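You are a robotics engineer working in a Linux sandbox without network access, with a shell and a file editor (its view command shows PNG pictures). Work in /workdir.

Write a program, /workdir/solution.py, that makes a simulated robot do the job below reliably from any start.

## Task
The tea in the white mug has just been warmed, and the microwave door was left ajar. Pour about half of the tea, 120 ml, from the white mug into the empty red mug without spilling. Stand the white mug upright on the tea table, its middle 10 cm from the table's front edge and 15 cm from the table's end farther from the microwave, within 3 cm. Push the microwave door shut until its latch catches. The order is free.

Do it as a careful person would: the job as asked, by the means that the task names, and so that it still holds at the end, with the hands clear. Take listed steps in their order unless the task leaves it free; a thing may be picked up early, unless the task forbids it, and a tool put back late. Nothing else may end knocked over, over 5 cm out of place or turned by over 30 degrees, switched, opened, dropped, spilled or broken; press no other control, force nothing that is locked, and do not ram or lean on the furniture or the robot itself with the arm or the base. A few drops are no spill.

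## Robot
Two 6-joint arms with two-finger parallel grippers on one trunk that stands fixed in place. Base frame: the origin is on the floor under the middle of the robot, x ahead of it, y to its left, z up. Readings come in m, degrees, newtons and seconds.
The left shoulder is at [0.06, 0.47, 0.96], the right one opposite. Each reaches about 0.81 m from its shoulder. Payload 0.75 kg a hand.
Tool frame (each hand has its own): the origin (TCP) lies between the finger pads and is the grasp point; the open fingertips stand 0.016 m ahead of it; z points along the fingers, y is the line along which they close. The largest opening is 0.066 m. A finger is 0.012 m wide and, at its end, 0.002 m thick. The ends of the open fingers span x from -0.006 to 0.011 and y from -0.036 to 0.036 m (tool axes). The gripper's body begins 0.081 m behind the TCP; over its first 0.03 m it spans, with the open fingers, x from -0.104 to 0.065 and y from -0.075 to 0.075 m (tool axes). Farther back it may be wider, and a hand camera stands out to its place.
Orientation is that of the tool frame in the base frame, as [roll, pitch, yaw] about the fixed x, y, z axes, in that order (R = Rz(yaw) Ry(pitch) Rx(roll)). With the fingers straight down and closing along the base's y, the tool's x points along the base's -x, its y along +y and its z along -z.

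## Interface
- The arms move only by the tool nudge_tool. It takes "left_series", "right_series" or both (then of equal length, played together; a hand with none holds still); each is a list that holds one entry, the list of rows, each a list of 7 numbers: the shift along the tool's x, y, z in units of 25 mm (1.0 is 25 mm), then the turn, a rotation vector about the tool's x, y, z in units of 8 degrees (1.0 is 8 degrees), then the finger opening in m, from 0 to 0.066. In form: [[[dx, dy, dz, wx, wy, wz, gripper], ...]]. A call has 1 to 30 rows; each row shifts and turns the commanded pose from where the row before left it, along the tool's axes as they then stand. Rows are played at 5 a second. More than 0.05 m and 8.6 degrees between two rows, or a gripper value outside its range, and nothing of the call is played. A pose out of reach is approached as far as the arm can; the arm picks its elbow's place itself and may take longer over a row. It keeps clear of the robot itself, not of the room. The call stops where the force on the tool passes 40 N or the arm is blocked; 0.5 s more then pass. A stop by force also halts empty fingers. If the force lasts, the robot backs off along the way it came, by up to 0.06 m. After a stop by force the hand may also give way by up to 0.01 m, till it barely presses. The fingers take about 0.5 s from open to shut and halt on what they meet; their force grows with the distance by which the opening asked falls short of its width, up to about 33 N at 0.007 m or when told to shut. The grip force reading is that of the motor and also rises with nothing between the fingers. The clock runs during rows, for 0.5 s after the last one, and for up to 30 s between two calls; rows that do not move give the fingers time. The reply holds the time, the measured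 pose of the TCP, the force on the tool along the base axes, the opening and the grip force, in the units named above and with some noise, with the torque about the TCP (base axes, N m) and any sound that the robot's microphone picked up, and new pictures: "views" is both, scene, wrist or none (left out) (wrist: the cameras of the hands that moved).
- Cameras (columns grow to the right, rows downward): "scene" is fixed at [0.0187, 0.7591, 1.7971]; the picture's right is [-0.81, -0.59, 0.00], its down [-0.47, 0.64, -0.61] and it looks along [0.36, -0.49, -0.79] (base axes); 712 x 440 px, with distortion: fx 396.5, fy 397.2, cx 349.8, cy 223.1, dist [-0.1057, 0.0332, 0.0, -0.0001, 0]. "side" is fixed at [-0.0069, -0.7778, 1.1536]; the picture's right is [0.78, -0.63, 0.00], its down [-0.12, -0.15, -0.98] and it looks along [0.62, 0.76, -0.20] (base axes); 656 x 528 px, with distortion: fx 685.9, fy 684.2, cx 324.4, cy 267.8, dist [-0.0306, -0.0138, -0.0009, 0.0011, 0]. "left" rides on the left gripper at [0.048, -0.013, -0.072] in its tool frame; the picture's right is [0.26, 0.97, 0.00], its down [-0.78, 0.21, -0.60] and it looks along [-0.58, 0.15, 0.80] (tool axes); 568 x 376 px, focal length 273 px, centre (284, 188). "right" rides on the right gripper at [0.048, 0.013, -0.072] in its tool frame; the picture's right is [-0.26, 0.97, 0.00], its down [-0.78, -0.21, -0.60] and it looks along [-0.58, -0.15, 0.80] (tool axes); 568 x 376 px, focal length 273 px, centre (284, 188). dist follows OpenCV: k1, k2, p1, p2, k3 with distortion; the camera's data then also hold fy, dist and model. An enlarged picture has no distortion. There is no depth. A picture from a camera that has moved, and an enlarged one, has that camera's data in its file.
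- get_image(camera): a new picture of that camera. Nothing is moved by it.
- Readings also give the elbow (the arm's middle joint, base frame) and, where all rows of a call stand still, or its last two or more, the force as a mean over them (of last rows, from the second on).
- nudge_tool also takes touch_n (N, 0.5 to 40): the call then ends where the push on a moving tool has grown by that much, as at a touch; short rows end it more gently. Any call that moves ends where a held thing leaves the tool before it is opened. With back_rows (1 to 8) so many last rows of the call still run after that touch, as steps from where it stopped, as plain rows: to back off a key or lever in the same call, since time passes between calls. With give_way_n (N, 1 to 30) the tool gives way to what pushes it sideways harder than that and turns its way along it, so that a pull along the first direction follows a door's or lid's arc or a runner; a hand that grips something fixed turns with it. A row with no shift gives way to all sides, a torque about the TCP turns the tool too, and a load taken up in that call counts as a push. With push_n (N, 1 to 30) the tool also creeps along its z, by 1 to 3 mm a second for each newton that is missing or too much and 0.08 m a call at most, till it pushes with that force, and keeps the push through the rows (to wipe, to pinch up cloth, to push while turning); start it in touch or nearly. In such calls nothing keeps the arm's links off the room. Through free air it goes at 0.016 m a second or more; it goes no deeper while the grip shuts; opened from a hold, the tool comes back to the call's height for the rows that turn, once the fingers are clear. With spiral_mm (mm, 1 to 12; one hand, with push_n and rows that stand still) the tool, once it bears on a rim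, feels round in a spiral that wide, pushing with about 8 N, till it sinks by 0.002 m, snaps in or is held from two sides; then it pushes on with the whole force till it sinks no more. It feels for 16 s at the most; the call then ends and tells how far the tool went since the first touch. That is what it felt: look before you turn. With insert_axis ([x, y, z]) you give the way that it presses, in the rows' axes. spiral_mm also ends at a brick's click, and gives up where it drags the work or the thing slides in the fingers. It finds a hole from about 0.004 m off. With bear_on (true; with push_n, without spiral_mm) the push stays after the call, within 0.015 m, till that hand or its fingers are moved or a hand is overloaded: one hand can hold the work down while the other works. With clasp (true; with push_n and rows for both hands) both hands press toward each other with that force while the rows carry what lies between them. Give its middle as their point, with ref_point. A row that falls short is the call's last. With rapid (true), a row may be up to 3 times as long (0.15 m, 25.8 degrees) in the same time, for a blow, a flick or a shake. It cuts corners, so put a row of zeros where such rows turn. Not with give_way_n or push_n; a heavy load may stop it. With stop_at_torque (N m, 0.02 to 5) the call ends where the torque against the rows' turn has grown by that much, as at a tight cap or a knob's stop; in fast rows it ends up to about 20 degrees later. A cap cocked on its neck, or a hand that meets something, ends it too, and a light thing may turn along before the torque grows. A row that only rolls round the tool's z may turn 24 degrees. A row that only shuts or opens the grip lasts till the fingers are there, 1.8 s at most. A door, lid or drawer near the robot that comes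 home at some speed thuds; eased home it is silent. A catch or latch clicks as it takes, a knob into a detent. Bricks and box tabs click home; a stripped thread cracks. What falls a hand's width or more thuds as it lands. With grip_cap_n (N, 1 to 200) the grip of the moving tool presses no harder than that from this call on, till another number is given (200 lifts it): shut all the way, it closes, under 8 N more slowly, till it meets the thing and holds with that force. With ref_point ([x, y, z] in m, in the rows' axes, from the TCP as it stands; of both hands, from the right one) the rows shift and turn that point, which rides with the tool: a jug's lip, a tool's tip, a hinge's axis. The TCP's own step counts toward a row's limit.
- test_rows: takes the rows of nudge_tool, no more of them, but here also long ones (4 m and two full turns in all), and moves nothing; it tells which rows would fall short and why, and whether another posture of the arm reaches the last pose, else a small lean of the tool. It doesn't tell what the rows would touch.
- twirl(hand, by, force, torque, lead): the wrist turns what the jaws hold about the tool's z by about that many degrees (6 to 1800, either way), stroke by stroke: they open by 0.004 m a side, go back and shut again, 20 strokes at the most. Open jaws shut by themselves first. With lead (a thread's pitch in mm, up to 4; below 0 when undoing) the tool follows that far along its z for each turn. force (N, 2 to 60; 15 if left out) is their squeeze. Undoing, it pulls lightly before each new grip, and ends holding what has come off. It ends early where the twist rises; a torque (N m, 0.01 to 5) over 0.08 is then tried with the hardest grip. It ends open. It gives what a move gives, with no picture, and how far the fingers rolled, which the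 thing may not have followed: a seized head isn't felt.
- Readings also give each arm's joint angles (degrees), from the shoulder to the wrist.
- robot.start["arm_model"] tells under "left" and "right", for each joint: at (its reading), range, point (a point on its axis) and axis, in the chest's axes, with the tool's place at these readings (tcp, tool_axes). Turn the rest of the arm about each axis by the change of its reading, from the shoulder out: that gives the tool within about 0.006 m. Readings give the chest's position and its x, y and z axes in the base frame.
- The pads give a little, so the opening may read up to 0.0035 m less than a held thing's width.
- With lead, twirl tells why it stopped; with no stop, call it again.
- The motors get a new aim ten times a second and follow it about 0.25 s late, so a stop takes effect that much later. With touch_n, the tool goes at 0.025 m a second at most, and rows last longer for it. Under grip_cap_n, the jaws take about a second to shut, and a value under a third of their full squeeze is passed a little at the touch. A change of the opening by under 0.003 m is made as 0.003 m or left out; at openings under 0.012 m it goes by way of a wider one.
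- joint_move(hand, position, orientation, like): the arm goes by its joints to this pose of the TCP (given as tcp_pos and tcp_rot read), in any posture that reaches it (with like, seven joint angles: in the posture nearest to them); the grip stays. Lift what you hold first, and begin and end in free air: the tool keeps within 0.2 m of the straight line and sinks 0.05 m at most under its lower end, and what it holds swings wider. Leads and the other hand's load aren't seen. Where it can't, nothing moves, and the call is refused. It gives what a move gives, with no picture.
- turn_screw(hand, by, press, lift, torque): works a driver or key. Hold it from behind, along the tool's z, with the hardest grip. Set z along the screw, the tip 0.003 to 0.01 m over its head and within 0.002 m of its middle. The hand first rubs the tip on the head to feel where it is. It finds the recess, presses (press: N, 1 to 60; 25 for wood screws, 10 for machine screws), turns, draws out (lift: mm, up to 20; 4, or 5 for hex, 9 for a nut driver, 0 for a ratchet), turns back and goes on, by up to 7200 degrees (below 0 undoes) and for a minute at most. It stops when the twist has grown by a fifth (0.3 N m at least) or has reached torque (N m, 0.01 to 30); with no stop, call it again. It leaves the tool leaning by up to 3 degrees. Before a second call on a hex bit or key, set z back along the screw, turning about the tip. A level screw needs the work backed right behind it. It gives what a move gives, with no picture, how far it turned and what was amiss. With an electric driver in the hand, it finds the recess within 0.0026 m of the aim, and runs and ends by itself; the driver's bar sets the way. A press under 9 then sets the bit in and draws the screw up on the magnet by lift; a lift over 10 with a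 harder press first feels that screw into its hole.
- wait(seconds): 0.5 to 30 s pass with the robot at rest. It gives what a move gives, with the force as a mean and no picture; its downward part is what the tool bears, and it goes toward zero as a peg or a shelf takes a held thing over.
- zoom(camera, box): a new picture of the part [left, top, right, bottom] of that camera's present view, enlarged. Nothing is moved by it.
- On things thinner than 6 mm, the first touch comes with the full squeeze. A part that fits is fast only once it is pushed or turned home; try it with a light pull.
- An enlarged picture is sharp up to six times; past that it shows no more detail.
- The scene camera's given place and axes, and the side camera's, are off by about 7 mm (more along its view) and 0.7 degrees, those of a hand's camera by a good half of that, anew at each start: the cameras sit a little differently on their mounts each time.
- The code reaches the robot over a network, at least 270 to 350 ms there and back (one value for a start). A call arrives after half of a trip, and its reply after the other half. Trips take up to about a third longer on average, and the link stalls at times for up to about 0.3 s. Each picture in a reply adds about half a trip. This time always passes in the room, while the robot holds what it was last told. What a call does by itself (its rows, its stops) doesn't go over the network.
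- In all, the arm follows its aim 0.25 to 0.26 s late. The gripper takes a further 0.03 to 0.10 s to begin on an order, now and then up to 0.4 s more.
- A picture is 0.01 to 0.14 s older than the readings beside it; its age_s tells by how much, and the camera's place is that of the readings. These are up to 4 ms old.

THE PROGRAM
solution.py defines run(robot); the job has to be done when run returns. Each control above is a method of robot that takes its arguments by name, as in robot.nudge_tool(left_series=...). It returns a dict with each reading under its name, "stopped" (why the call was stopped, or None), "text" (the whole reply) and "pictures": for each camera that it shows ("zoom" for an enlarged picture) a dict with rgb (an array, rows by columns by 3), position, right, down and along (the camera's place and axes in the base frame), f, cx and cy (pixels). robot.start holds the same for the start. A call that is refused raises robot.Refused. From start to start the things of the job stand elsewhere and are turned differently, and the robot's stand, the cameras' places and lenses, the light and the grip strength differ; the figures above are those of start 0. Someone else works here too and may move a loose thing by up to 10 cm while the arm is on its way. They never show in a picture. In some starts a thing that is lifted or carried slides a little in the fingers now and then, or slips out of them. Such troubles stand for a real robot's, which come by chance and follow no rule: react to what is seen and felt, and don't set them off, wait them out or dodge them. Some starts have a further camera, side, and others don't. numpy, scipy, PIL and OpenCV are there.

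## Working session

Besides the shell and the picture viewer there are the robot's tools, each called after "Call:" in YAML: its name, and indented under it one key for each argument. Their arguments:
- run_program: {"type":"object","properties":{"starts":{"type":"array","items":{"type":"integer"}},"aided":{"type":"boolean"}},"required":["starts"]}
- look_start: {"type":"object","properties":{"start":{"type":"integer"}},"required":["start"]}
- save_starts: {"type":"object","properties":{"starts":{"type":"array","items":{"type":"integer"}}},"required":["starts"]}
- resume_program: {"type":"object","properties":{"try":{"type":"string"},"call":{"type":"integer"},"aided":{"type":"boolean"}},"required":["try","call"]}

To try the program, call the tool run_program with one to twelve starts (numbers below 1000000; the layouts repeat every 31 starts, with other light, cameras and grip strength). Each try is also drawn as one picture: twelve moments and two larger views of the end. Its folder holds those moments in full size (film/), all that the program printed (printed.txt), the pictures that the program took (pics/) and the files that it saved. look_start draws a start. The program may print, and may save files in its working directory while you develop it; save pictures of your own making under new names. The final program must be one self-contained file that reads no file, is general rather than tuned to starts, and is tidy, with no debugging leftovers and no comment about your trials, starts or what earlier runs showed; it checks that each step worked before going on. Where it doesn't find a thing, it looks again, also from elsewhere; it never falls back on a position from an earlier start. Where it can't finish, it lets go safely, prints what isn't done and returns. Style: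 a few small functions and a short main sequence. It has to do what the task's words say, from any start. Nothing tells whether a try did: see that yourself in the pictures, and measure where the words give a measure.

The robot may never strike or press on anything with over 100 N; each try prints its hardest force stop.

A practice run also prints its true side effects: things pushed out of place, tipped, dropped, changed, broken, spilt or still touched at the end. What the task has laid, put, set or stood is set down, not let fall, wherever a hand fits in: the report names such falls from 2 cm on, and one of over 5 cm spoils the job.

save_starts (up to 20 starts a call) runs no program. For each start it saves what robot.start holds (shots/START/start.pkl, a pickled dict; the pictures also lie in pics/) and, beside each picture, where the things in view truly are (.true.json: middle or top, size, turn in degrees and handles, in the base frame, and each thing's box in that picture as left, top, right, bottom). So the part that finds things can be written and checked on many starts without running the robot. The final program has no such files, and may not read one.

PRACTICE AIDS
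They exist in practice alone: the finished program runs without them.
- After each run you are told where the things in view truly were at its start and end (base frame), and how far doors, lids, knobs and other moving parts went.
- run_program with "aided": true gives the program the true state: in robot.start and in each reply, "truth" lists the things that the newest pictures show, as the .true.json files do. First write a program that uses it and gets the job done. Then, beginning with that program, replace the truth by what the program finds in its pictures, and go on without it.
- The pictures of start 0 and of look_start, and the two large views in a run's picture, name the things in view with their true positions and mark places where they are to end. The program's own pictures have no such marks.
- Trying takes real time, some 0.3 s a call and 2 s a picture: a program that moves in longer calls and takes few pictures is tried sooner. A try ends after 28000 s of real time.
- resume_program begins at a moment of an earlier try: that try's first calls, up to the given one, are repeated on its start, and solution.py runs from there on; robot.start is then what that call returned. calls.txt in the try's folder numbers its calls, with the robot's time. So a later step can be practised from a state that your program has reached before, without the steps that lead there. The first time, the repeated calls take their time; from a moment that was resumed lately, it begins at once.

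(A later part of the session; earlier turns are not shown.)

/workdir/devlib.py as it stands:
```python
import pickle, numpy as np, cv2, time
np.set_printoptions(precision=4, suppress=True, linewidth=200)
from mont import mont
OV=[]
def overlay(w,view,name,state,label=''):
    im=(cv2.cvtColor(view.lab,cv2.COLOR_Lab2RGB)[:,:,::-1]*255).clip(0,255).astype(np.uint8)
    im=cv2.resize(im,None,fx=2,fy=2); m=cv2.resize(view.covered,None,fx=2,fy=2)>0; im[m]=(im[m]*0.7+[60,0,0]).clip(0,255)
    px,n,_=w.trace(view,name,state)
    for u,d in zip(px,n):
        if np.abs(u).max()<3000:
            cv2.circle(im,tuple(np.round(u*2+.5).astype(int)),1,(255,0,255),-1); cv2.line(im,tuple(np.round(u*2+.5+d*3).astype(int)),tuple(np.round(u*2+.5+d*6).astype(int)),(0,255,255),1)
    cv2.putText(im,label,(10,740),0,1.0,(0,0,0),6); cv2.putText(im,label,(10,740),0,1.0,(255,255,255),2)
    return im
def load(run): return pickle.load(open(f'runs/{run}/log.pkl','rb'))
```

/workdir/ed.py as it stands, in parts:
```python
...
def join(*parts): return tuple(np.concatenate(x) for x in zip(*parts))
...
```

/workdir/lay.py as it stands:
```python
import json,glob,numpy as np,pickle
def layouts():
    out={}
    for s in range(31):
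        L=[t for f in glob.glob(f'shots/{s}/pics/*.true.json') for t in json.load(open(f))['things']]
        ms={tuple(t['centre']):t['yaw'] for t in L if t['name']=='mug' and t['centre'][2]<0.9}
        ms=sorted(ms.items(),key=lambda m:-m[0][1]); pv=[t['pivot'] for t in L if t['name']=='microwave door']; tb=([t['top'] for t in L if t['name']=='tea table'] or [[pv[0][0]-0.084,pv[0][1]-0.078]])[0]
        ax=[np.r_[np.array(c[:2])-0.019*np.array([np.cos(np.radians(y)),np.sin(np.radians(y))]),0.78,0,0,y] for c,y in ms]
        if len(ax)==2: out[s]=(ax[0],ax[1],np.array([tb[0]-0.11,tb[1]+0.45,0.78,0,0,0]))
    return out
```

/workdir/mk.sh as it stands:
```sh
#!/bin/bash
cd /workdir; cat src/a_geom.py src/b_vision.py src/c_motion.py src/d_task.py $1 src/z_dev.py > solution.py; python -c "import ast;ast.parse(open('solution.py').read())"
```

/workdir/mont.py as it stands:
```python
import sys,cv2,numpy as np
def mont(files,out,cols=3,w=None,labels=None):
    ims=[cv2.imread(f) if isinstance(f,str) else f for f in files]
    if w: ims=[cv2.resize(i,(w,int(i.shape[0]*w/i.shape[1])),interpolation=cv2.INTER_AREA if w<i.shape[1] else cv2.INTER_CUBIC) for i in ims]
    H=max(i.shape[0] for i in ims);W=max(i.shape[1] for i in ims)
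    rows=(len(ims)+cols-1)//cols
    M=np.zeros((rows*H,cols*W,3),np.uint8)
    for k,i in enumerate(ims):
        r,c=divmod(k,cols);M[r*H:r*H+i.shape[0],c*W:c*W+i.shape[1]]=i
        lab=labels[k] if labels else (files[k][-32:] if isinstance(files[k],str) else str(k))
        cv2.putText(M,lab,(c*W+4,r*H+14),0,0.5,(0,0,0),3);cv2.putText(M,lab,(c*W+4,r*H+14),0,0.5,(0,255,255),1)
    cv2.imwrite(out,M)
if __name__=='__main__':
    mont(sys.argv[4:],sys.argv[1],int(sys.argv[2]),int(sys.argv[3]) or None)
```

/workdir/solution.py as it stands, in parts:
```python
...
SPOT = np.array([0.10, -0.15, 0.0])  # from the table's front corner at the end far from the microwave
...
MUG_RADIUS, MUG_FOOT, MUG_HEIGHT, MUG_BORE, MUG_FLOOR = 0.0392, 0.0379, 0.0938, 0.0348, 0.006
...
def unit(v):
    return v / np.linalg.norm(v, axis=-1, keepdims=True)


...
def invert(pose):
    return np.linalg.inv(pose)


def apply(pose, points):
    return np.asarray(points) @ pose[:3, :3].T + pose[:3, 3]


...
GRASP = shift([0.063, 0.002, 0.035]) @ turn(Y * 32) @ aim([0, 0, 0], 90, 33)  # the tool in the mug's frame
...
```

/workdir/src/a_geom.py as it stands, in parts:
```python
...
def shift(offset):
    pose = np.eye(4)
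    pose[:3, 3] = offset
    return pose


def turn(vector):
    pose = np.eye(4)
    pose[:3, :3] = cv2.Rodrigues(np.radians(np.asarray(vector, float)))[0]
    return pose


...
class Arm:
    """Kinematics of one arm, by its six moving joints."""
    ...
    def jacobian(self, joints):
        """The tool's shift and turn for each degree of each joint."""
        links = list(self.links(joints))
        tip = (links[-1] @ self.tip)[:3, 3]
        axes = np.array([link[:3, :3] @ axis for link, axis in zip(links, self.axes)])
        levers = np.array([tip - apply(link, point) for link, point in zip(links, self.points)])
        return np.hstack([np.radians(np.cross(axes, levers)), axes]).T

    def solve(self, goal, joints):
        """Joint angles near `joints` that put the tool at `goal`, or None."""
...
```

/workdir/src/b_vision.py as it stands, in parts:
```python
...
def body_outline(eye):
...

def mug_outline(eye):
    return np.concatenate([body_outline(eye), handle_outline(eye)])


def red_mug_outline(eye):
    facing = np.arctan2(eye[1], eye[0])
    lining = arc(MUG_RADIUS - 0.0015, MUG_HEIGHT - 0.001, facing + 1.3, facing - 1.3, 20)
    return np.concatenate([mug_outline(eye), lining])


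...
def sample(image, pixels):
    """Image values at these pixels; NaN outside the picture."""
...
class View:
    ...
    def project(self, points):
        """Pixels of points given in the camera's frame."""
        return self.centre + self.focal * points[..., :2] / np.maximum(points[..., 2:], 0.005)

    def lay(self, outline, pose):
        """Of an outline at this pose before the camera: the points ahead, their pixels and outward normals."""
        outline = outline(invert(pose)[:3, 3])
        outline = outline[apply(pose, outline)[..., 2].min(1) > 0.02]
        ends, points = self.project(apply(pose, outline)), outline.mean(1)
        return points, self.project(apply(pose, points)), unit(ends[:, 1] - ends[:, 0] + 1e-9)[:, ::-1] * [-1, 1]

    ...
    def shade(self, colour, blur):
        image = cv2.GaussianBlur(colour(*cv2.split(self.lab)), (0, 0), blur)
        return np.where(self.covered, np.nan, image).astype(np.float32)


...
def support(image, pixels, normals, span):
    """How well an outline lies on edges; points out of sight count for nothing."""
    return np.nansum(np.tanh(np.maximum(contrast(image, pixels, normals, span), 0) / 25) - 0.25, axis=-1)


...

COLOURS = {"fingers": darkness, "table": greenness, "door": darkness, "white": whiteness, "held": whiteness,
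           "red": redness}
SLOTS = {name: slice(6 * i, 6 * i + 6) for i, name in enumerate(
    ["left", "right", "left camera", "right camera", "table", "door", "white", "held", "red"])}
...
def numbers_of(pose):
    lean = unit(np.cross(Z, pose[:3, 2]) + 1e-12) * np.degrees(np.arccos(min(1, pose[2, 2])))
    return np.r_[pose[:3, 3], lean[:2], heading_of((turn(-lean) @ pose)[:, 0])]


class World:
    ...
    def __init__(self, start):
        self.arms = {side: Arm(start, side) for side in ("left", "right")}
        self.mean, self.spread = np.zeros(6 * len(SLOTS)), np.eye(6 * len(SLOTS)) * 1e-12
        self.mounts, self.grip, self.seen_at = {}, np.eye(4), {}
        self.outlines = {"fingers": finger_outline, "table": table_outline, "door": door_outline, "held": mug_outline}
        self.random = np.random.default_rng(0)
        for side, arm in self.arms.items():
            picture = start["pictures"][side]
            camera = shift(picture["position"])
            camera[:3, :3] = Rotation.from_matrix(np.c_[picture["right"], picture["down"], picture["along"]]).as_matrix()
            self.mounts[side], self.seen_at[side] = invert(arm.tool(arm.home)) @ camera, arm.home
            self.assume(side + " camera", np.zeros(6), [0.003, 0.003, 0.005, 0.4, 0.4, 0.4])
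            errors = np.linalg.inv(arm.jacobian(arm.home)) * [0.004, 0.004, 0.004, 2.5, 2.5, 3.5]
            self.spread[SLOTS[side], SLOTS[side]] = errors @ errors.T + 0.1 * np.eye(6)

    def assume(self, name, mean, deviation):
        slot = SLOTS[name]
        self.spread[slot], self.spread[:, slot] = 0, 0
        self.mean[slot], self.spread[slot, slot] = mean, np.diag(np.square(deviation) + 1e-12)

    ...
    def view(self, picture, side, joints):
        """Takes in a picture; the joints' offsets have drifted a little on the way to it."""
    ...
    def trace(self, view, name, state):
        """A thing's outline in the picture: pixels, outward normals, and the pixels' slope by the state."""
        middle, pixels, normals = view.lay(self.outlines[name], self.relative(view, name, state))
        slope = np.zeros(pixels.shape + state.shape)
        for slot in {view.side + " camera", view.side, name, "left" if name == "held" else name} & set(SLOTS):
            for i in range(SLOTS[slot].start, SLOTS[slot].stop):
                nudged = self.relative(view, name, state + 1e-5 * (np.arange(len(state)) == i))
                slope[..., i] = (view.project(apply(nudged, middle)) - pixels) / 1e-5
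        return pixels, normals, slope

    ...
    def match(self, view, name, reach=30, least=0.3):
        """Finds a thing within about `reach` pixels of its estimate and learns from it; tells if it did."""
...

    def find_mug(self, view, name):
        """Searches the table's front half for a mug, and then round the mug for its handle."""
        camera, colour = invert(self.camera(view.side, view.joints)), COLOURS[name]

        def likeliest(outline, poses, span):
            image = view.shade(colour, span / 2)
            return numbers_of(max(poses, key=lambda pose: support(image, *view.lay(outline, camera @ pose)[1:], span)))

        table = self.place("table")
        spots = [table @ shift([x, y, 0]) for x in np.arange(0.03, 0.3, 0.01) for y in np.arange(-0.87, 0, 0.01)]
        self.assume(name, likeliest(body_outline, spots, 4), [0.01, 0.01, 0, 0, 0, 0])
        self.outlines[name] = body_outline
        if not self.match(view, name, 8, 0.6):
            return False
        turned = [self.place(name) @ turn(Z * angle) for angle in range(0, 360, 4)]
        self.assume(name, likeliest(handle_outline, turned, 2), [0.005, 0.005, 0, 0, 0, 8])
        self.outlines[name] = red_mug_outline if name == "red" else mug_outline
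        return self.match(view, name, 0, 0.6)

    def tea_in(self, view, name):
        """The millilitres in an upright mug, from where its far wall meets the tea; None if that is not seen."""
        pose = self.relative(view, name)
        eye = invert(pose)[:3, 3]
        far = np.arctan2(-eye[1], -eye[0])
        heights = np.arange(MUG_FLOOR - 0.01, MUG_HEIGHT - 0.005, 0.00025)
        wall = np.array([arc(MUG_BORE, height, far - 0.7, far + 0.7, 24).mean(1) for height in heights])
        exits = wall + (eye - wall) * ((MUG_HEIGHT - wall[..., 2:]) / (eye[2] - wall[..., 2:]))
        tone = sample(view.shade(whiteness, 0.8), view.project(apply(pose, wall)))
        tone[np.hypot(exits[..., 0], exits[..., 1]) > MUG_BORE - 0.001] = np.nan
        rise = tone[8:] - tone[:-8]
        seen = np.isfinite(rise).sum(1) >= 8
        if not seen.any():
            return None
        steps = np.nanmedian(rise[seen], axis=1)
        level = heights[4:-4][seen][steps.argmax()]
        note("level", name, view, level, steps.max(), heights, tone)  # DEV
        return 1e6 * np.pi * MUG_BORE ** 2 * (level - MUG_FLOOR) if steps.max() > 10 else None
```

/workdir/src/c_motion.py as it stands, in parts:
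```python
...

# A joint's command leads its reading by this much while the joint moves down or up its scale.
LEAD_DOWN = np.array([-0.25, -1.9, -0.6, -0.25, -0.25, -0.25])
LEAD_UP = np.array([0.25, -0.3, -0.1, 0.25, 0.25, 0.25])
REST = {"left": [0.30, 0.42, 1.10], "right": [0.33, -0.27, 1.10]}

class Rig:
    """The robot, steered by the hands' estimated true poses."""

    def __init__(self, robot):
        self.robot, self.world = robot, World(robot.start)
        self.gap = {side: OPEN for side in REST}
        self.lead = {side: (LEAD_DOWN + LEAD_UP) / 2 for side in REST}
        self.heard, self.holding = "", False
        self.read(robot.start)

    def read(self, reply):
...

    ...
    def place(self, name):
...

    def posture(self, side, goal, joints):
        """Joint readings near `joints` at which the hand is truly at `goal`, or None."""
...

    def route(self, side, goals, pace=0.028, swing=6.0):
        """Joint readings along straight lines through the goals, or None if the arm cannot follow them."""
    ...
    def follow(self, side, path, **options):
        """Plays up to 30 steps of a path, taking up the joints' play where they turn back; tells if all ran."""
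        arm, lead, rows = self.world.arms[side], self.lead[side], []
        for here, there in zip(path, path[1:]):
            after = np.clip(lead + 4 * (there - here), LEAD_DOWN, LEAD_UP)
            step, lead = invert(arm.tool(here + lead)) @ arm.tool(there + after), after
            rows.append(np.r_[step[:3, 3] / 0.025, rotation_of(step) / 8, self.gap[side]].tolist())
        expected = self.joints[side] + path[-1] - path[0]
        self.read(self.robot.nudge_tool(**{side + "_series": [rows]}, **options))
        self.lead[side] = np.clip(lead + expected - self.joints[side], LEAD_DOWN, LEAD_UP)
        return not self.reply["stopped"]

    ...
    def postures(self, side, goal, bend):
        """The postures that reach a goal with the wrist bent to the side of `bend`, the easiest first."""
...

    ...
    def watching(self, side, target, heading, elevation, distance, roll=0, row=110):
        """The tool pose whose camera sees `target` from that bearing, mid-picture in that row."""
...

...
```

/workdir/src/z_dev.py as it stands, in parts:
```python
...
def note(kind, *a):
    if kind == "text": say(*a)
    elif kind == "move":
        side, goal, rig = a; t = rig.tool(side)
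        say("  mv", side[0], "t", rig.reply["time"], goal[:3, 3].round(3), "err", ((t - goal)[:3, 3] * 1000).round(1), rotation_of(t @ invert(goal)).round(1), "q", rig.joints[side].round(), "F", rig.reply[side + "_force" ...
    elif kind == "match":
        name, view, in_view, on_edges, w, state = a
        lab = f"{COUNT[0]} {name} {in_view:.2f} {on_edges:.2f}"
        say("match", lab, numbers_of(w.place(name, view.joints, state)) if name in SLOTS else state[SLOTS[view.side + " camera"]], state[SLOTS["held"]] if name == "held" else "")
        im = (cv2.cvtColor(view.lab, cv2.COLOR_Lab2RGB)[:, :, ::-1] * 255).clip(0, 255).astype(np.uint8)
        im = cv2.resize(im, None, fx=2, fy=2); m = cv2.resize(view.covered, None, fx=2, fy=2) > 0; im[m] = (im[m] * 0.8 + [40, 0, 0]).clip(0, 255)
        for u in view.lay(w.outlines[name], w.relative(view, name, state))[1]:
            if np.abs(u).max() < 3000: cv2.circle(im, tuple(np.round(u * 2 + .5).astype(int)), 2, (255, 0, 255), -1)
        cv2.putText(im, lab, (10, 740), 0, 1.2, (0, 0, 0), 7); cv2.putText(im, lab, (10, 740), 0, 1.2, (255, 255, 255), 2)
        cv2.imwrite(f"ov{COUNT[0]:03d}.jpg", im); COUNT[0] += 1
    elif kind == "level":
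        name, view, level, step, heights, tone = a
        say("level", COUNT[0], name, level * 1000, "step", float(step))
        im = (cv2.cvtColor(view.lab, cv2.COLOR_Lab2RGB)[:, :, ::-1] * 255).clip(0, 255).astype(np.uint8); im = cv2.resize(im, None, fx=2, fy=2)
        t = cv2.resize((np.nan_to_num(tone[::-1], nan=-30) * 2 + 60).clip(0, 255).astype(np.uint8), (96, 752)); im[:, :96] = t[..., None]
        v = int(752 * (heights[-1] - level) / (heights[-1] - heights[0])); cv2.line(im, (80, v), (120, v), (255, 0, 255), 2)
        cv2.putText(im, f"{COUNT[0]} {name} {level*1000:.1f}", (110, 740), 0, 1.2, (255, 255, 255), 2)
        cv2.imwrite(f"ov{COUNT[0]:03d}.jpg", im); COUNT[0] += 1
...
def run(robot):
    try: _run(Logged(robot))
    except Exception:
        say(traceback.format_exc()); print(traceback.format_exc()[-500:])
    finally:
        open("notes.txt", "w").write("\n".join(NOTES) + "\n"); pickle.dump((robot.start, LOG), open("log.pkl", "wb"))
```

```bash
cd /workdir; grep -E "match (1[3-9]|2[0-9]|3[0-6]) " runs/009_start40/notes.txt | cut -c1-110| sed 's/  */ /g'; grep push runs/009_start4[02]/notes.txt | cut -c20-150; python mont.py v/m1.png 4 420 runs/009_start40/ov0{15,19,23,34}.jpg runs/009_start42/ov0{22,23,24,34}.jpg runs/009_start31/ov0{17,20,28}.jpg runs/009_start36/ov025.jpg
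```

```text
[34] match 13 table 0.27 0.96 [0.4943 0.4889 0.78 0. 0. 0.3762] 
[34] match 14 white 0.68 0.38 [ 0.5805 -0.0054 0.78 0. 0. 0.3762] 
[36] match 15 table 0.13 0.98 [0.4942 0.4896 0.78 0. 0. 0.3732] 
[36] match 16 white 1.00 0.80 [0.5757 0.1476 0.78 0. 0. 0.3762] 
[36] match 17 white 1.00 0.65 [ 0.5761 0.1476 0.78 0. 0. -165.3455] 
[38] match 18 white 1.00 0.56 [ 0.5785 0.1461 0.78 0. 0. -166.5632] 
[40] match 20 table 0.41 0.98 [0.4977 0.4892 0.78 0. 0. 0.1547] 
[40] match 21 white 0.82 0.94 [0.5616 0.3866 0.78 0. 0. 0.1547] 
[40] match 22 white 0.58 0.95 [ 0.5616 0.3867 0.78 0. 0. -179.3841] 
[42] match 23 table 0.18 0.99 [0.4975 0.49 0.78 0. 0. 0.156 ] 
[42] match 24 white 1.00 0.73 [0.5762 0.1516 0.78 0. 0. 0.156 ] 
[42] match 25 white 1.00 0.60 [ 0.5764 0.1513 0.78 0. 0. -165.3119] 
[44] match 26 white 1.00 0.58 [ 0.5766 0.1498 0.78 0. 0. -166.2889] 
[46] match 28 table 0.56 0.97 [0.4989 0.4907 0.78 0. 0. 0.0412] 
[46] match 29 white 1.00 0.26 [ 0.5467 -0.0182 0.78 0. 0. 0.0412] 
[48] match 30 table 0.90 0.90 [ 0.5012 0.4922 0.78 0. 0. -0.146 ] 
[48] match 31 white 1.00 0.86 [ 0.5678 0.3878 0.78 0. 0. -0.146 ] 
[48] match 32 white 0.96 0.87 [ 0.5688 0.3881 0.78 0. 0. -179.7855] 
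[50] match 33 white 1.00 0.87 [ 0.5699 0.389 0.78 0. 0. -179.9204] 
[55] match 35 white 0.83 0.79 [ 0.5693 0.3884 0.7798 0. 0. 179.4137] 
[57] match 36 white 0.74 0.70 [ 0.5714 0.3878 0.7808 0. 0. 179.637 ] 
tes.txt:[11]   push 0 [ 0.6331 -0.0796  0.9752] [17.9, 20.0, -6.8] 
tes.txt:[12]   push 2 [ 0.6356 -0.0809  0.9763] [18.1, 19.0, -7.5] 
tes.txt:[13]   push 4 [ 0.6381 -0.0825  0.9776] [17.0, 19.6, -6.7] 
tes.txt:[14]   push 6 [ 0.6407 -0.0836  0.9799] [17.6, 20.5, -6.4] 
tes.txt:[15]   push 8 [ 0.6433 -0.0854  0.9815] [18.1, 19.0, -6.4] 
tes.txt:[16]   push 10 [ 0.6467 -0.0869  0.9837] [15.7, 17.2, -7.2] 
tes.txt:[17]   push 12 [ 0.6495 -0.0892  0.9843] [12.9, 14.9, -7.7] 
tes.txt:[18]   push 14 [ 0.6535 -0.0897  0.9876] [11.8, 12.7, -5.2] 
tes.txt:[19]   push 16 [ 0.6576 -0.0914  0.9894] [3.3, 4.4, -5.2] 
tes.txt:[20]   push 18 [ 0.6613 -0.0928  0.9904] [-5.5, -1.4, -4.9] 
tes.txt:[21]   push 20 [ 0.6647 -0.094   0.9911] [-4.6, -1.4, -1.8] 
tes.txt:[22]   push 22 [ 0.668  -0.0951  0.9913] [-5.2, -2.1, -1.2] 
tes.txt:[23]   push 24 [ 0.6713 -0.0957  0.9927] [-7.6, -4.3, -0.6] 
tes.txt:[24]   push 26 [ 0.6758 -0.0962  0.9973] [-13.8, -8.7, 0.1] click
tes.txt:[11]   push 0 [ 0.6377 -0.0741  0.9736] [17.1, 19.6, -5.9] 
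tes.txt:[12]   push 2 [ 0.6406 -0.0737  0.9756] [15.8, 17.7, -5.1] 
tes.txt:[13]   push 4 [ 0.6437 -0.074   0.9779] [16.0, 17.5, -5.1] 
tes.txt:[14]   push 6 [ 0.6463 -0.0755  0.9815] [17.1, 18.6, -6.8] 
tes.txt:[15]   push 8 [ 0.649  -0.0768  0.9817] [14.9, 16.6, -5.7] 
tes.txt:[16]   push 10 [ 0.6515 -0.0773  0.9842] [14.6, 16.0, -5.7] 
tes.txt:[17]   push 12 [ 0.6536 -0.0785  0.9855] [18.8, 17.8, -5.6] 
tes.txt:[18]   push 14 [ 0.6562 -0.0787  0.9898] [14.1, 13.5, -6.5] 
tes.txt:[19]   push 16 [ 0.6586 -0.0791  0.9903] [2.1, 4.3, -4.1] 
tes.txt:[20]   push 18 [ 0.6626 -0.0802  0.9899] [-5.8, -2.6, -4.8] 
tes.txt:[21]   push 20 [ 0.6661 -0.0809  0.993 ] [-7.2, -2.1, -2.3] 
tes.txt:[22]   push 22 [ 0.6705 -0.0811  0.9982] [-13.2, -10.0, -0.7] 
tes.txt:[23]   push 24 [ 0.6756 -0.0816  1.0053] [-6.9, -3.9, 1.7] click
```

View /workdir/v/m1.png

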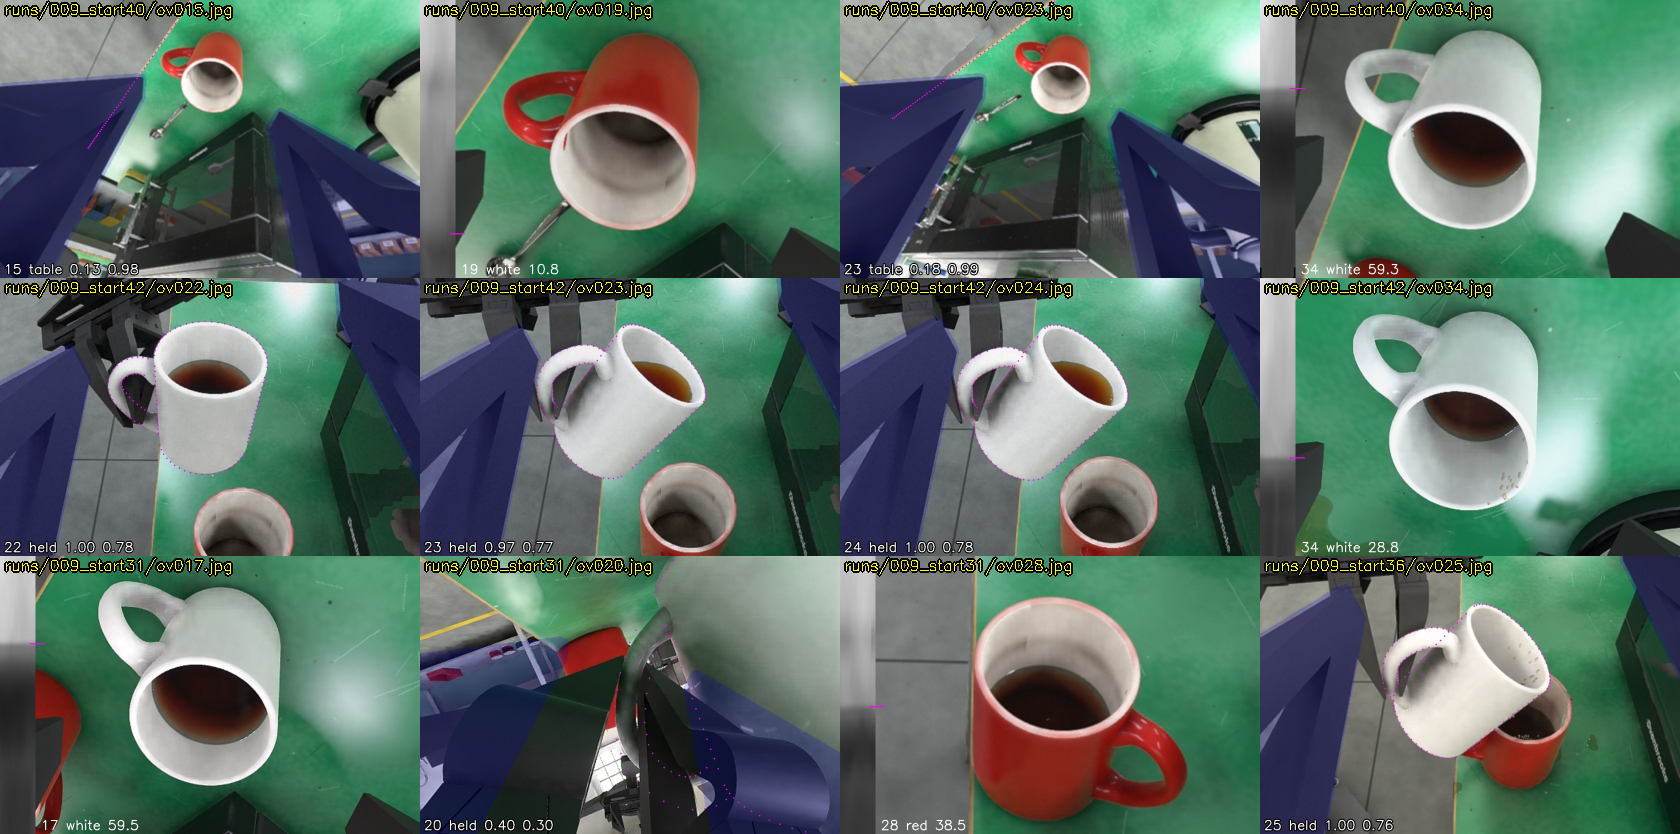

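```bash
cd /workdir; cat > an5.py <<'E'
from devlib import *
import sys,glob
exec(open('src/a_geom.py').read())
def data(run,side='left'):
    S,LOG=load(run); arm=Arm(S,side); cmd=None; out=[]; hold=False
    for i,(n,kw,r) in enumerate(LOG):
        if side+'_joint angles' not in r: continue
        q=np.array(r[side+'_joint angles'])[Arm.MOVING]
        if n=='joint_move' and kw['hand']==side:
            cmd=shift(kw['position']); cmd[:3,:3]=Rotation.from_euler('xyz',kw['orientation'],degrees=True).as_matrix(); qc=arm.solve(cmd,q); continue
        if cmd is None or side+'_series' not in kw: continue
        if r['stopped']: cmd=None; continue
        Q=[qc]
        for row in kw[side+'_series'][0]:
            cmd=cmd@shift(np.array(row[:3])*.025)@turn(np.array(row[3:6])*8); qc=arm.solve(cmd,qc); 
            if qc is None: break
            Q.append(qc)
        if qc is None: cmd=None; continue
        hold=0.004<r[side+'_finger_gap']<0.014
        out.append(dict(i=i+1,Q=np.array(Q),q=q,hold=hold,F=r[side+'_force'],J=arm.jacobian(q),grip=r[side+'_grip_force']))
    return out
if __name__=='__main__':
  for run in sys.argv[1:]:
    print(run); prev=None
    for d in data(run):
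        if prev is not None: print(d['i'],'H' if d['hold'] else ' ','q',d['q'][1:3].round(),'dq',(d['q']-prev).round(1)[[0,1,2,4]],'last',(d['Q'][-1]-d['Q'][-2]).round(1)[[1,2]],'lead',(d['Q'][-1]-d['q']).round(2),'lev',(d['J'][2,1:3]*57.3).round(2))
        prev=d['q']
E
OMP_NUM_THREADS=1 python an5.py 009_start36 009_start33 | sed 's/  */ /g'
```

```text
009_start36
32 q [ 27. 112.] dq [ 2.9 10.9 -3.5 0.9] last [ 3.9 -1.5] lead [ 0.23 0.15 -0.63 1.09 -0.06 -0.94] lev [-0.52 -0.33]
33 q [ 28. 112.] dq [-0.3 0.9 -0.2 -0.2] last [0.5 0.1] lead [-0.08 -0.21 -0.3 0.82 -0.37 -0.85] lev [-0.52 -0.33]
35 q [ 37. 102.] dq [ 5.2 9.3 -10.5 2.4] last [ 3.1 -3.9] lead [ 0.13 -0.06 -1.03 -0.24 0.23 0.61] lev [-0.57 -0.34]
37 q [ 37. 101.] dq [ 0.1 0.2 -0.3 0.3] last [0. 0.] lead [ 0.03 -0.26 -0.73 0.06 -0.07 0.41] lev [-0.57 -0.34]
38 q [40. 97.] dq [ 0.6 3.1 -4.7 -0.2] last [ 1.5 -2.4] lead [-0.02 -0.06 -1. -0.28 -0.61 0.35] lev [-0.58 -0.34]
39 q [40. 96.] dq [-0.5 0.1 -0.2 -0.5] last [-1. 0.3] lead [-0.03 -1.18 -0.49 0.6 -0.44 -0.47] lev [-0.58 -0.34]
40 q [40. 96.] dq [ 0.1 0. -0.1 -0.1] last [-0.6 0.3] lead [ 0.27 -1.76 -0.12 1.17 0.15 -0.75] lev [-0.58 -0.34]
41 q [43. 93.] dq [ 1.3 2.3 -3.2 1.2] last [ 1.2 -1.7] lead [ 0.22 -0.11 -0.74 0.75 0.31 -0.19] lev [-0.6 -0.35]
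42 q [43. 93.] dq [-0.3 0.1 -0.1 0.1] last [ 0. -0.1] lead [ 0.02 -0.17 -0.7 0.56 0.34 -0.28] lev [-0.6 -0.35]
43 q [45. 90.] dq [ 1.4 2.4 -3.3 1.4] last [ 0.8 -1.2] lead [ 0.14 -0.02 -1.05 0.1 0.03 0.05] lev [-0.61 -0.36]
44 q [48. 86.] dq [ 0.6 2.4 -3.5 0.6] last [ 1. -1.6] lead [ 0.27 -0.35 -0.76 0.18 0.22 0.06] lev [-0.62 -0.36]
45 q [48. 86.] dq [-0.1 0. 0. 0. ] last [-1.6 0.5] lead [-0.13 -1.96 -0.24 0.61 -0.28 -0.41] lev [-0.62 -0.36]
46 q [48. 86.] dq [ 0. 0. 0.1 -0.2] last [-0.3 0.3] lead [-0.13 -2.3 -0. 0.16 -0.23 0.12] lev [-0.62 -0.36]
47 H q [48. 86.] dq [-0.1 -0.1 0.1 -0.1] last [0. 0.] lead [-0.03 -2.2 -0.1 0.36 -0.13 0.52] lev [-0.62 -0.36]
48 H q [46. 89.] dq [ 0.7 -1.5 2.2 1.5] last [-0.6 0.4] lead [ 0.19 -3.85 -0.06 1.14 -0.09 -1.28] lev [-0.62 -0.36]
49 H q [45. 89.] dq [-0.3 -1.3 0.3 -0.2] last [-0.4 -0.1] lead [-0. -4.12 -0.48 0.75 -0.41 -1.36] lev [-0.62 -0.37]
50 H q [44. 89.] dq [ 0.4 -0.4 0. -0.1] last [-0.1 -0.2] lead [ 0.1 -3.98 -0.82 0.34 -0.42 -1.24] lev [-0.62 -0.37]
52 H q [32. 88.] dq [ -0.2 -12.2 -0.8 2.4] last [-1.1 -0.5] lead [-0.14 -3.95 -1.05 0.36 -0.03 -0.86] lev [-0.62 -0.41]
54 H q [37. 77.] dq [ 13.2 4.6 -11.3 2.9] last [ 0.8 -1.4] lead [-0.04 -0.73 -1.35 -0.04 0.01 -0.42] lev [-0.66 -0.43]
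55 H q [39. 76.] dq [-0.3 2.1 -0.5 -0.2] last [ 1. -0.2] lead [-0.27 -0.89 -1.25 -0.14 -0.5 -0.34] lev [-0.66 -0.43]
57 H q [43. 56.] dq [ 6.8 4.5 -20.8 -4.4] last [ 0.7 -1.9] lead [-0.09 -0.97 -1.34 0.35 -0.02 -0.81] lev [-0.7 -0.45]
58 H q [43. 55.] dq [-0.3 0. -0.3 -0.2] last [-0.8 -0.2] lead [-0.29 -1.79 -1.22 0.58 0.69 -1.16] lev [-0.7 -0.45]
60 H q [43. 56.] dq [0.5 0. 0.8 0.7] last [0.1 1.3] lead [ 0.17 -1.65 -0.68 -0.31 0.77 -0.73] lev [-0.7 -0.45]
62 H q [46. 55.] dq [-1.2 2.7 -1.2 -2.3] last [-1.3 3. ] lead [ 0.18 -3.97 -0.41 -0.68 0.78 -0.37] lev [-0.7 -0.44]
009_start33
27 q [ 25. 121.] dq [ 5.3 10.1 0.3 6.2] last [3. 0.] lead [ 0.37 0.02 0.13 0.99 0.47 -0.76] lev [-0.39 -0.21]
28 q [ 25. 122.] dq [0. 0.2 0.6 0.8] last [-1.6 0.6] lead [ 0.06 -1.79 0.12 0.09 0.03 0.15] lev [-0.39 -0.21]
29 q [ 24. 122.] dq [ 0. -1.3 0.1 0.1] last [-1.6 -0.1] lead [-0.13 -2.06 -0.11 -0.02 -0.56 -0.02] lev [-0.39 -0.21]
31 q [ 29. 120.] dq [10.9 4.6 -1.7 2.3] last [ 1.8 -0.9] lead [ 0.35 -0.15 -0.33 0.6 0.13 -0.18] lev [-0.42 -0.22]
33 q [ 29. 120.] dq [ 0.2 0.1 -0.1 0.2] last [0. 0.] lead [ 0.15 -0.25 -0.23 0.4 -0.07 -0.18] lev [-0.42 -0.22]
34 q [ 32. 117.] dq [ 2. 2.8 -2.6 0.2] last [ 1. -1.] lead [ 0.11 -0.09 -0.64 0.09 -0.18 0.17] lev [-0.43 -0.22]
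35 q [ 32. 117.] dq [-0.1 0.4 -0.6 -0.2] last [ 0.1 -0.3] lead [-0.3 -0.43 -0.34 0.05 -0.36 0.17] lev [-0.43 -0.22]
36 q [ 32. 116.] dq [-0.3 0.1 -0.1 -0.1] last [-1.6 0.5] lead [-0.24 -2.13 0.26 0.22 -0.18 0.07] lev [-0.43 -0.22]
37 q [ 33. 116.] dq [ 2.1 0.8 -0.4 1.1] last [ 0.5 -0.3] lead [ 0.47 -0. -0.66 0.75 0.31 -0.27] lev [-0.44 -0.22]
38 q [ 33. 116.] dq [ 0.4 0.5 -0.1 0.2] last [ 0.5 -0.4] lead [ 0.31 0.04 -1.01 0.23 0.29 0.18] lev [-0.44 -0.22]
39 q [ 35. 114.] dq [ 2.1 1.9 -1.7 1. ] last [ 0.9 -0.9] lead [ 0.3 -0.12 -1.01 -0.04 0.33 0.19] lev [-0.45 -0.23]
40 q [ 36. 113.] dq [ 1.6 1.1 -1.2 1. ] last [ 0.6 -0.5] lead [ 0.23 0.09 -0.91 0.23 0.11 0.28] lev [-0.46 -0.23]
41 H q [ 36. 113.] dq [ 0. 0. -0.2 0. ] last [0. 0.] lead [ 0.23 0.09 -0.71 0.43 0.11 0.28] lev [-0.46 -0.23]
42 H q [ 35. 115.] dq [-0.1 -1.6 2.1 0.1] last [-0.8 0.5] lead [-0.11 -3.1 -0.36 0.33 -0.5 -0.77] lev [-0.45 -0.23]
43 H q [ 33. 115.] dq [-0.1 -1.5 0.1 -0.3] last [-0.5 0.1] lead [-0.07 -3.21 -0.28 0.34 -0.54 -0.98] lev [-0.46 -0.24]
45 H q [ 17. 114.] dq [ 0.1 -15.9 -0.9 0.1] last [-1.6 -0.5] lead [ 0.02 -3.32 -0.75 0.62 -0.55 -0.74] lev [-0.46 -0.31]
47 H q [ 22. 106.] dq [24.2 4.9 -8.6 12.3] last [ 0.7 -1.1] lead [ 0.12 -0.73 -1.22 0.42 0.03 -0.62] lev [-0.53 -0.37]
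48 H q [ 23. 105.] dq [-0.1 1. -0.8 -0.1] last [ 1.1 -0.7] lead [-0.29 -0.67 -1.08 0.37 -0.4 -0.44] lev [-0.54 -0.36]
50 H q [24. 95.] dq [ 5.1 0.8 -9.7 0.6] last [ 0.4 -0.3] lead [ 0.2 -0.66 -1.31 0.78 0.26 -0.58] lev [-0.57 -0.39]
52 H q [26. 94.] dq [-0.4 1.6 -1.4 0.1] last [ 1.5 -1.4] lead [-0.04 -0.71 -1.29 0.3 0.34 -1.08] lev [-0.57 -0.39]
54 H q [28. 92.] dq [-0.6 2.5 -2.1 -3.1] last [-1.7 2.3] lead [ 0.26 -3.29 -0.03 0.96 0.43 -1.22] lev [-0.57 -0.38]
56 H q [26. 97.] dq [-6.6 -2.6 5.2 -5.3] last [ 0.8 -0.2] lead [-0.16 -0.58 -0.7 0.75 -0.51 -0.9 ] lev [-0.54 -0.36]
57 H q [27. 97.] dq [ 0. 1. 0. -0.6] last [ 1.1 -0.1] lead [ 0.35 -0.51 -0.85 0.52 -0.18 -0.58] lev [-0.54 -0.35]
59 H q [ 21. 108.] dq [-20.3 -5.5 11.3 -14.7] last [-0.2 0.4] lead [-0.11 -3.13 -0.19 0.22 -0.49 -0.56] lev [-0.44 -0.28]
60 H q [ 20. 108.] dq [-0.1 -1.6 0.4 0.1] last [-1.3 0.2] lead [ 0.21 -2.82 -0.42 0.26 -0.09 0.09] lev [-0.44 -0.28]
62 H q [ 24. 102.] dq [-6.9 4.6 -6.9 0.2] last [ 0.9 -1.1] lead [-0.21 -0.55 -0.85 0.83 -0.1 -0.8 ] lev [-0.47 -0.3 ]
63 H q [ 25. 102.] dq [ 0. 0.7 -0.1 0.3] last [ 0.9 -0.2] lead [-0.26 -0.33 -0.95 0.67 -0.32 -1.07] lev [-0.47 -0.29]
64 H q [ 37. 102.] dq [-0.2 12.3 0.5 3.1] last [ 1.6 -0.5] lead [ 0. -0.64 -0.47 0.94 -0.17 -1.43] lev [-0.47 -0.24]
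66 H q [ 38. 102.] dq [0.3 0.8 0.2 0.1] last [0.1 0.2] lead [ 0.21 -0.6 0.01 0.71 -0.12 -0.86] lev [-0.47 -0.24]
67 H q [ 38. 103.] dq [-0.1 0.6 0.5 0.3] last [0.1 0.1] lead [-0.19 -0.46 -0.09 0.73 -0.25 -0.9 ] lev [-0.47 -0.24]
68 H q [ 40. 102.] dq [-0.2 1.3 -0.2 0. ] last [ 0.3 -0.1] lead [-0.03 -0.68 -0.56 1. -0.09 -1.2 ] lev [-0.47 -0.23]
69 H q [ 41. 102.] dq [ 0.3 1.1 -0.5 0.2] last [ 0.3 -0.1] lead [ 0.18 -0.35 -0.37 0.7 -0.05 -1.18] lev [-0.47 -0.23]
70 H q [ 41. 102.] dq [ 0. 0.2 0. -0.1] last [0.2 0.1] lead [-0.31 0.2 -0.05 0.2 0.19 0.08] lev [-0.47 -0.23]
71 q [ 42. 102.] dq [0. 0.4 0. 0.2] last [0. 0.] lead [-0.31 -0.2 -0.05 0.1 -0.01 0.18] lev [-0.47 -0.23]
72 q [ 36. 104.] dq [-8.8 -5.1 2.2 -5.9] last [-0.6 0.1] lead [-0.15 -2.3 0.32 0.35 -0.35 -0.09] lev [-0.44 -0.21]
73 q [ 36. 104.] dq [ 0. -0.1 0. -0.1] last [0. 0.] lead [-0.15 -2.2 0.32 0.75 -0.25 -0.39] lev [-0.44 -0.21]
74 q [ 23. 102.] dq [ -6.1 -13.5 -2.2 -9.8] last [-2.4 -1.1] lead [-0.42 -2.72 -0.07 0.55 -0.37 -0.15] lev [-0.42 -0.25]
75 q [-20. 122.] dq [-16.2 -43.2 19.8 -23.5] last [-4.2 0.4] lead [-0.74 -1.51 0.15 0.36 -0.82 0.31] lev [-0.21 -0.25]
77 q [18. 71.] dq [ 42.6 38.3 -50.6 189.5] last [ 5.3 -6.3] lead [ 0.07 0.25 -1.49 0.1 0.42 0.12] lev [-0.44 -0.29]
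79 q [23. 66.] dq [-6.3 5. -4.9 -2. ] last [ 1.5 -1.4] lead [-0.26 -0.35 -0.14 0.48 -0.87 -0.29] lev [-0.47 -0.3 ]
```

```bash
cd /workdir; python - <<'E'
import re
p='src/b_vision.py'; s=open(p).read()
s=s.replace("return np.concatenate([mug_outline(eye), lining])","return np.concatenate([body_outline(eye), lining])")
s=s.replace("def mug_outline(eye):","def white_mug_outline(eye):")
s=s.replace('''        self.outlines = {"fingers": finger_outline, "table": table_outline, "door": door_outline, "held": mug_outline}
''','')
s=s.replace('''COLOURS = {"fingers": darkness, "table": greenness, "door": darkness, "white": whiteness, "held": whiteness,
           "red": redness}
''','''OUTLINES = {"fingers": finger_outline, "table": table_outline, "door": door_outline, "white": white_mug_outline,
            "held": white_mug_outline, "red": red_mug_outline}
COLOURS = {"fingers": darkness, "table": greenness, "door": darkness, "white": whiteness, "held": whiteness,
           "red": redness}
''')
s=s.replace("self.outlines[name], self.relative","OUTLINES[name], self.relative")
a=s.index("    def find_mug"); b=s.index("    def tea_in")
s=s[:a]+'''    def find_mug(self, view, name):
        """Searches the table's front half for a mug, then round it for its handle, and checks its wall's colour."""
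        camera, colour = invert(self.camera(view.side, view.joints)), COLOURS[name]

        def likeliest(outline, poses, span):
            image = view.shade(colour, span / 2)
            return max(poses, key=lambda pose: support(image, *view.lay(outline, camera @ pose)[1:], span))

        table = self.place("table")
        spots = [table @ shift([x, y, 0]) for x in np.arange(0.03, 0.3, 0.01) for y in np.arange(-0.87, 0, 0.01)]
        pose = likeliest(body_outline, spots, 4)
        pose = likeliest(body_outline, [pose @ shift([x, y, 0]) for x in FINE for y in FINE], 2)
        if name == "white":
            pose = likeliest(handle_outline, [pose @ turn(Z * angle) for angle in range(0, 360, 4)], 2)
        self.assume(name, numbers_of(pose), [0.005, 0.005, 0, 0, 0, 8])
        eye = invert(camera @ pose)[:3, 3]
        wall = MUG_RADIUS * unit(eye * [1, 1, 0]) + np.linspace(0.2, 0.8, 7)[:, None] * MUG_HEIGHT * Z
        tone = sample(view.shade(colour, 2), view.project(apply(camera @ pose, wall)))
        note("text", "wall", name, tone.round())  # DEV
        return (tone > 15).sum() >= 4 and self.match(view, name, 5, 0.6)

'''+s[b:]
s=s.replace('''SLOTS = {name''','''FINE = np.linspace(-0.008, 0.008, 9)
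SLOTS = {name''')
open(p,'w').write(s)

p='src/z_dev.py'; s=open(p).read(); s=s.replace("w.outlines[name]","OUTLINES[name]").replace("print(traceback.format_exc()[-500:])","print(traceback.format_exc()[-200:])"); open(p,'w').write(s)

p='src/c_motion.py'; s=open(p).read()
a=s.index("# A joint's command"); b=s.index("class Rig")
s=s[:a]+'''REST = {"left": [0.38, 0.30, 1.12], "right": [0.33, -0.27, 1.10]}


def play(lever, loaded):
    """By how much each joint's command leads its reading while it moves down, and up, its scale."""
    down = [-0.25, -1.0 - lever * (2.2 + 2.2 * loaded), -0.75 - 0.45 * loaded, -0.25, -0.25, -0.25]
    up = [0.25, -0.2 - lever * loaded, -0.05 - 0.3 * loaded, 0.25, 0.25, 0.25]
    return np.array([down, up])


'''+s[b:]
s=s.replace("{side: (LEAD_DOWN + LEAD_UP) / 2 for side in REST}","{side: play(0.3, False).mean(0) for side in REST}")
s=s.replace('''        for here, there in zip(path, path[1:]):
            after = np.clip(lead + 4 * (there - here), LEAD_DOWN, LEAD_UP)
''','''        for here, there in zip(path, path[1:]):
            bounds = play(abs(np.degrees(arm.jacobian(there)[2, 1])), self.holding and side == "left")
            after = lead + np.clip(np.clip(lead + 4 * (there - here), *bounds) - lead, -1.4, 1.4)
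''')
s=s.replace("self.joints[side], LEAD_DOWN, LEAD_UP)","self.joints[side], *bounds)")
open(p,'w').write(s)
E
cat > t14.py <<'E'
from devlib import *
from lay import layouts
exec(open('solution.py').read())
class R: start=pickle.load(open('shots/0/start.pkl','rb'))
rig=Rig(R); w=rig.world
def to(side,pose): return shift(REST[side]-pose[:3,3])@pose
for s,l in layouts().items():
    W,Rd,T=map(pose_of,l); o=''
    spot=T@shift(SPOT)@turn(Z*180)
    for M in (W,spot,shift([0,-.1,0])@W,shift([.07,.07,0])@W,shift([.09,0,0])@W):
        back=shift(.08*Z)@M@GRASP@shift(-.12*Z); P=rig.postures('left',back,-1)
        if not P: o+=' nopost'; continue
        rig.joints['left']=P[0]; o+=' '+'Gg'[rig.route('left',[M@GRASP]) is None]+'Rr'[rig.route('left',[to('left',back)]) is None]+'Ff'[rig.posture('left',to('left',back),P[0]) is None]
        look=rig.watching('left',apply(M,.06*Z),-60,58,.28,row=100); P=rig.postures('left',look,1)
        if not P: o+='-nolook'; continue
        rig.joints['left']=P[0]; o+='-'+'Rr'[rig.route('left',[to('left',look)]) is None]+'Ff'[rig.posture('left',to('left',look),P[0]) is None]
    o+='  st '+''.join('Ss'[not rig.postures('left',rig.watching('left',apply(T,[.1,a,.05]),-60,55,.33,0,130),1)] for a in (-.2,-.08,-.34,-.45))
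    print(s,o)
E
./mk.sh; OMP_NUM_THREADS=1 python t14.py | awk '{k=$2$3$4$5$6$7$8; if(!(k in S)){S[k]=$0} else S[k]=S[k]" +"$1} END{for(k in S) print S[k]}'
```

```text
7  GRF-RF GRF-RF GRF-RF GRF-RF GRF-nolook  st SSSs +9 +17
1  GRF-RF GRF-RF GRF-RF GRF-RF GRF-RF  st SSSS +2 +4 +14 +15 +16 +18 +19 +21 +23 +26 +28 +30
20  GRF-RF GRF-RF GRF-nolook GRF-nolook GRF-nolook  st SSSs
5  GRF-nolook GRF-RF GRF-nolook GRF-nolook GRF-nolook  st SSSs +11
12  GRF-RF GRF-RF GRF-RF GRF-nolook GRF-nolook  st SSSs +25
0  GRF-RF GRF-RF GRF-RF GRF-RF GRF-nolook  st SSSS +3 +6 +8 +10 +13 +22 +24 +27 +29
```

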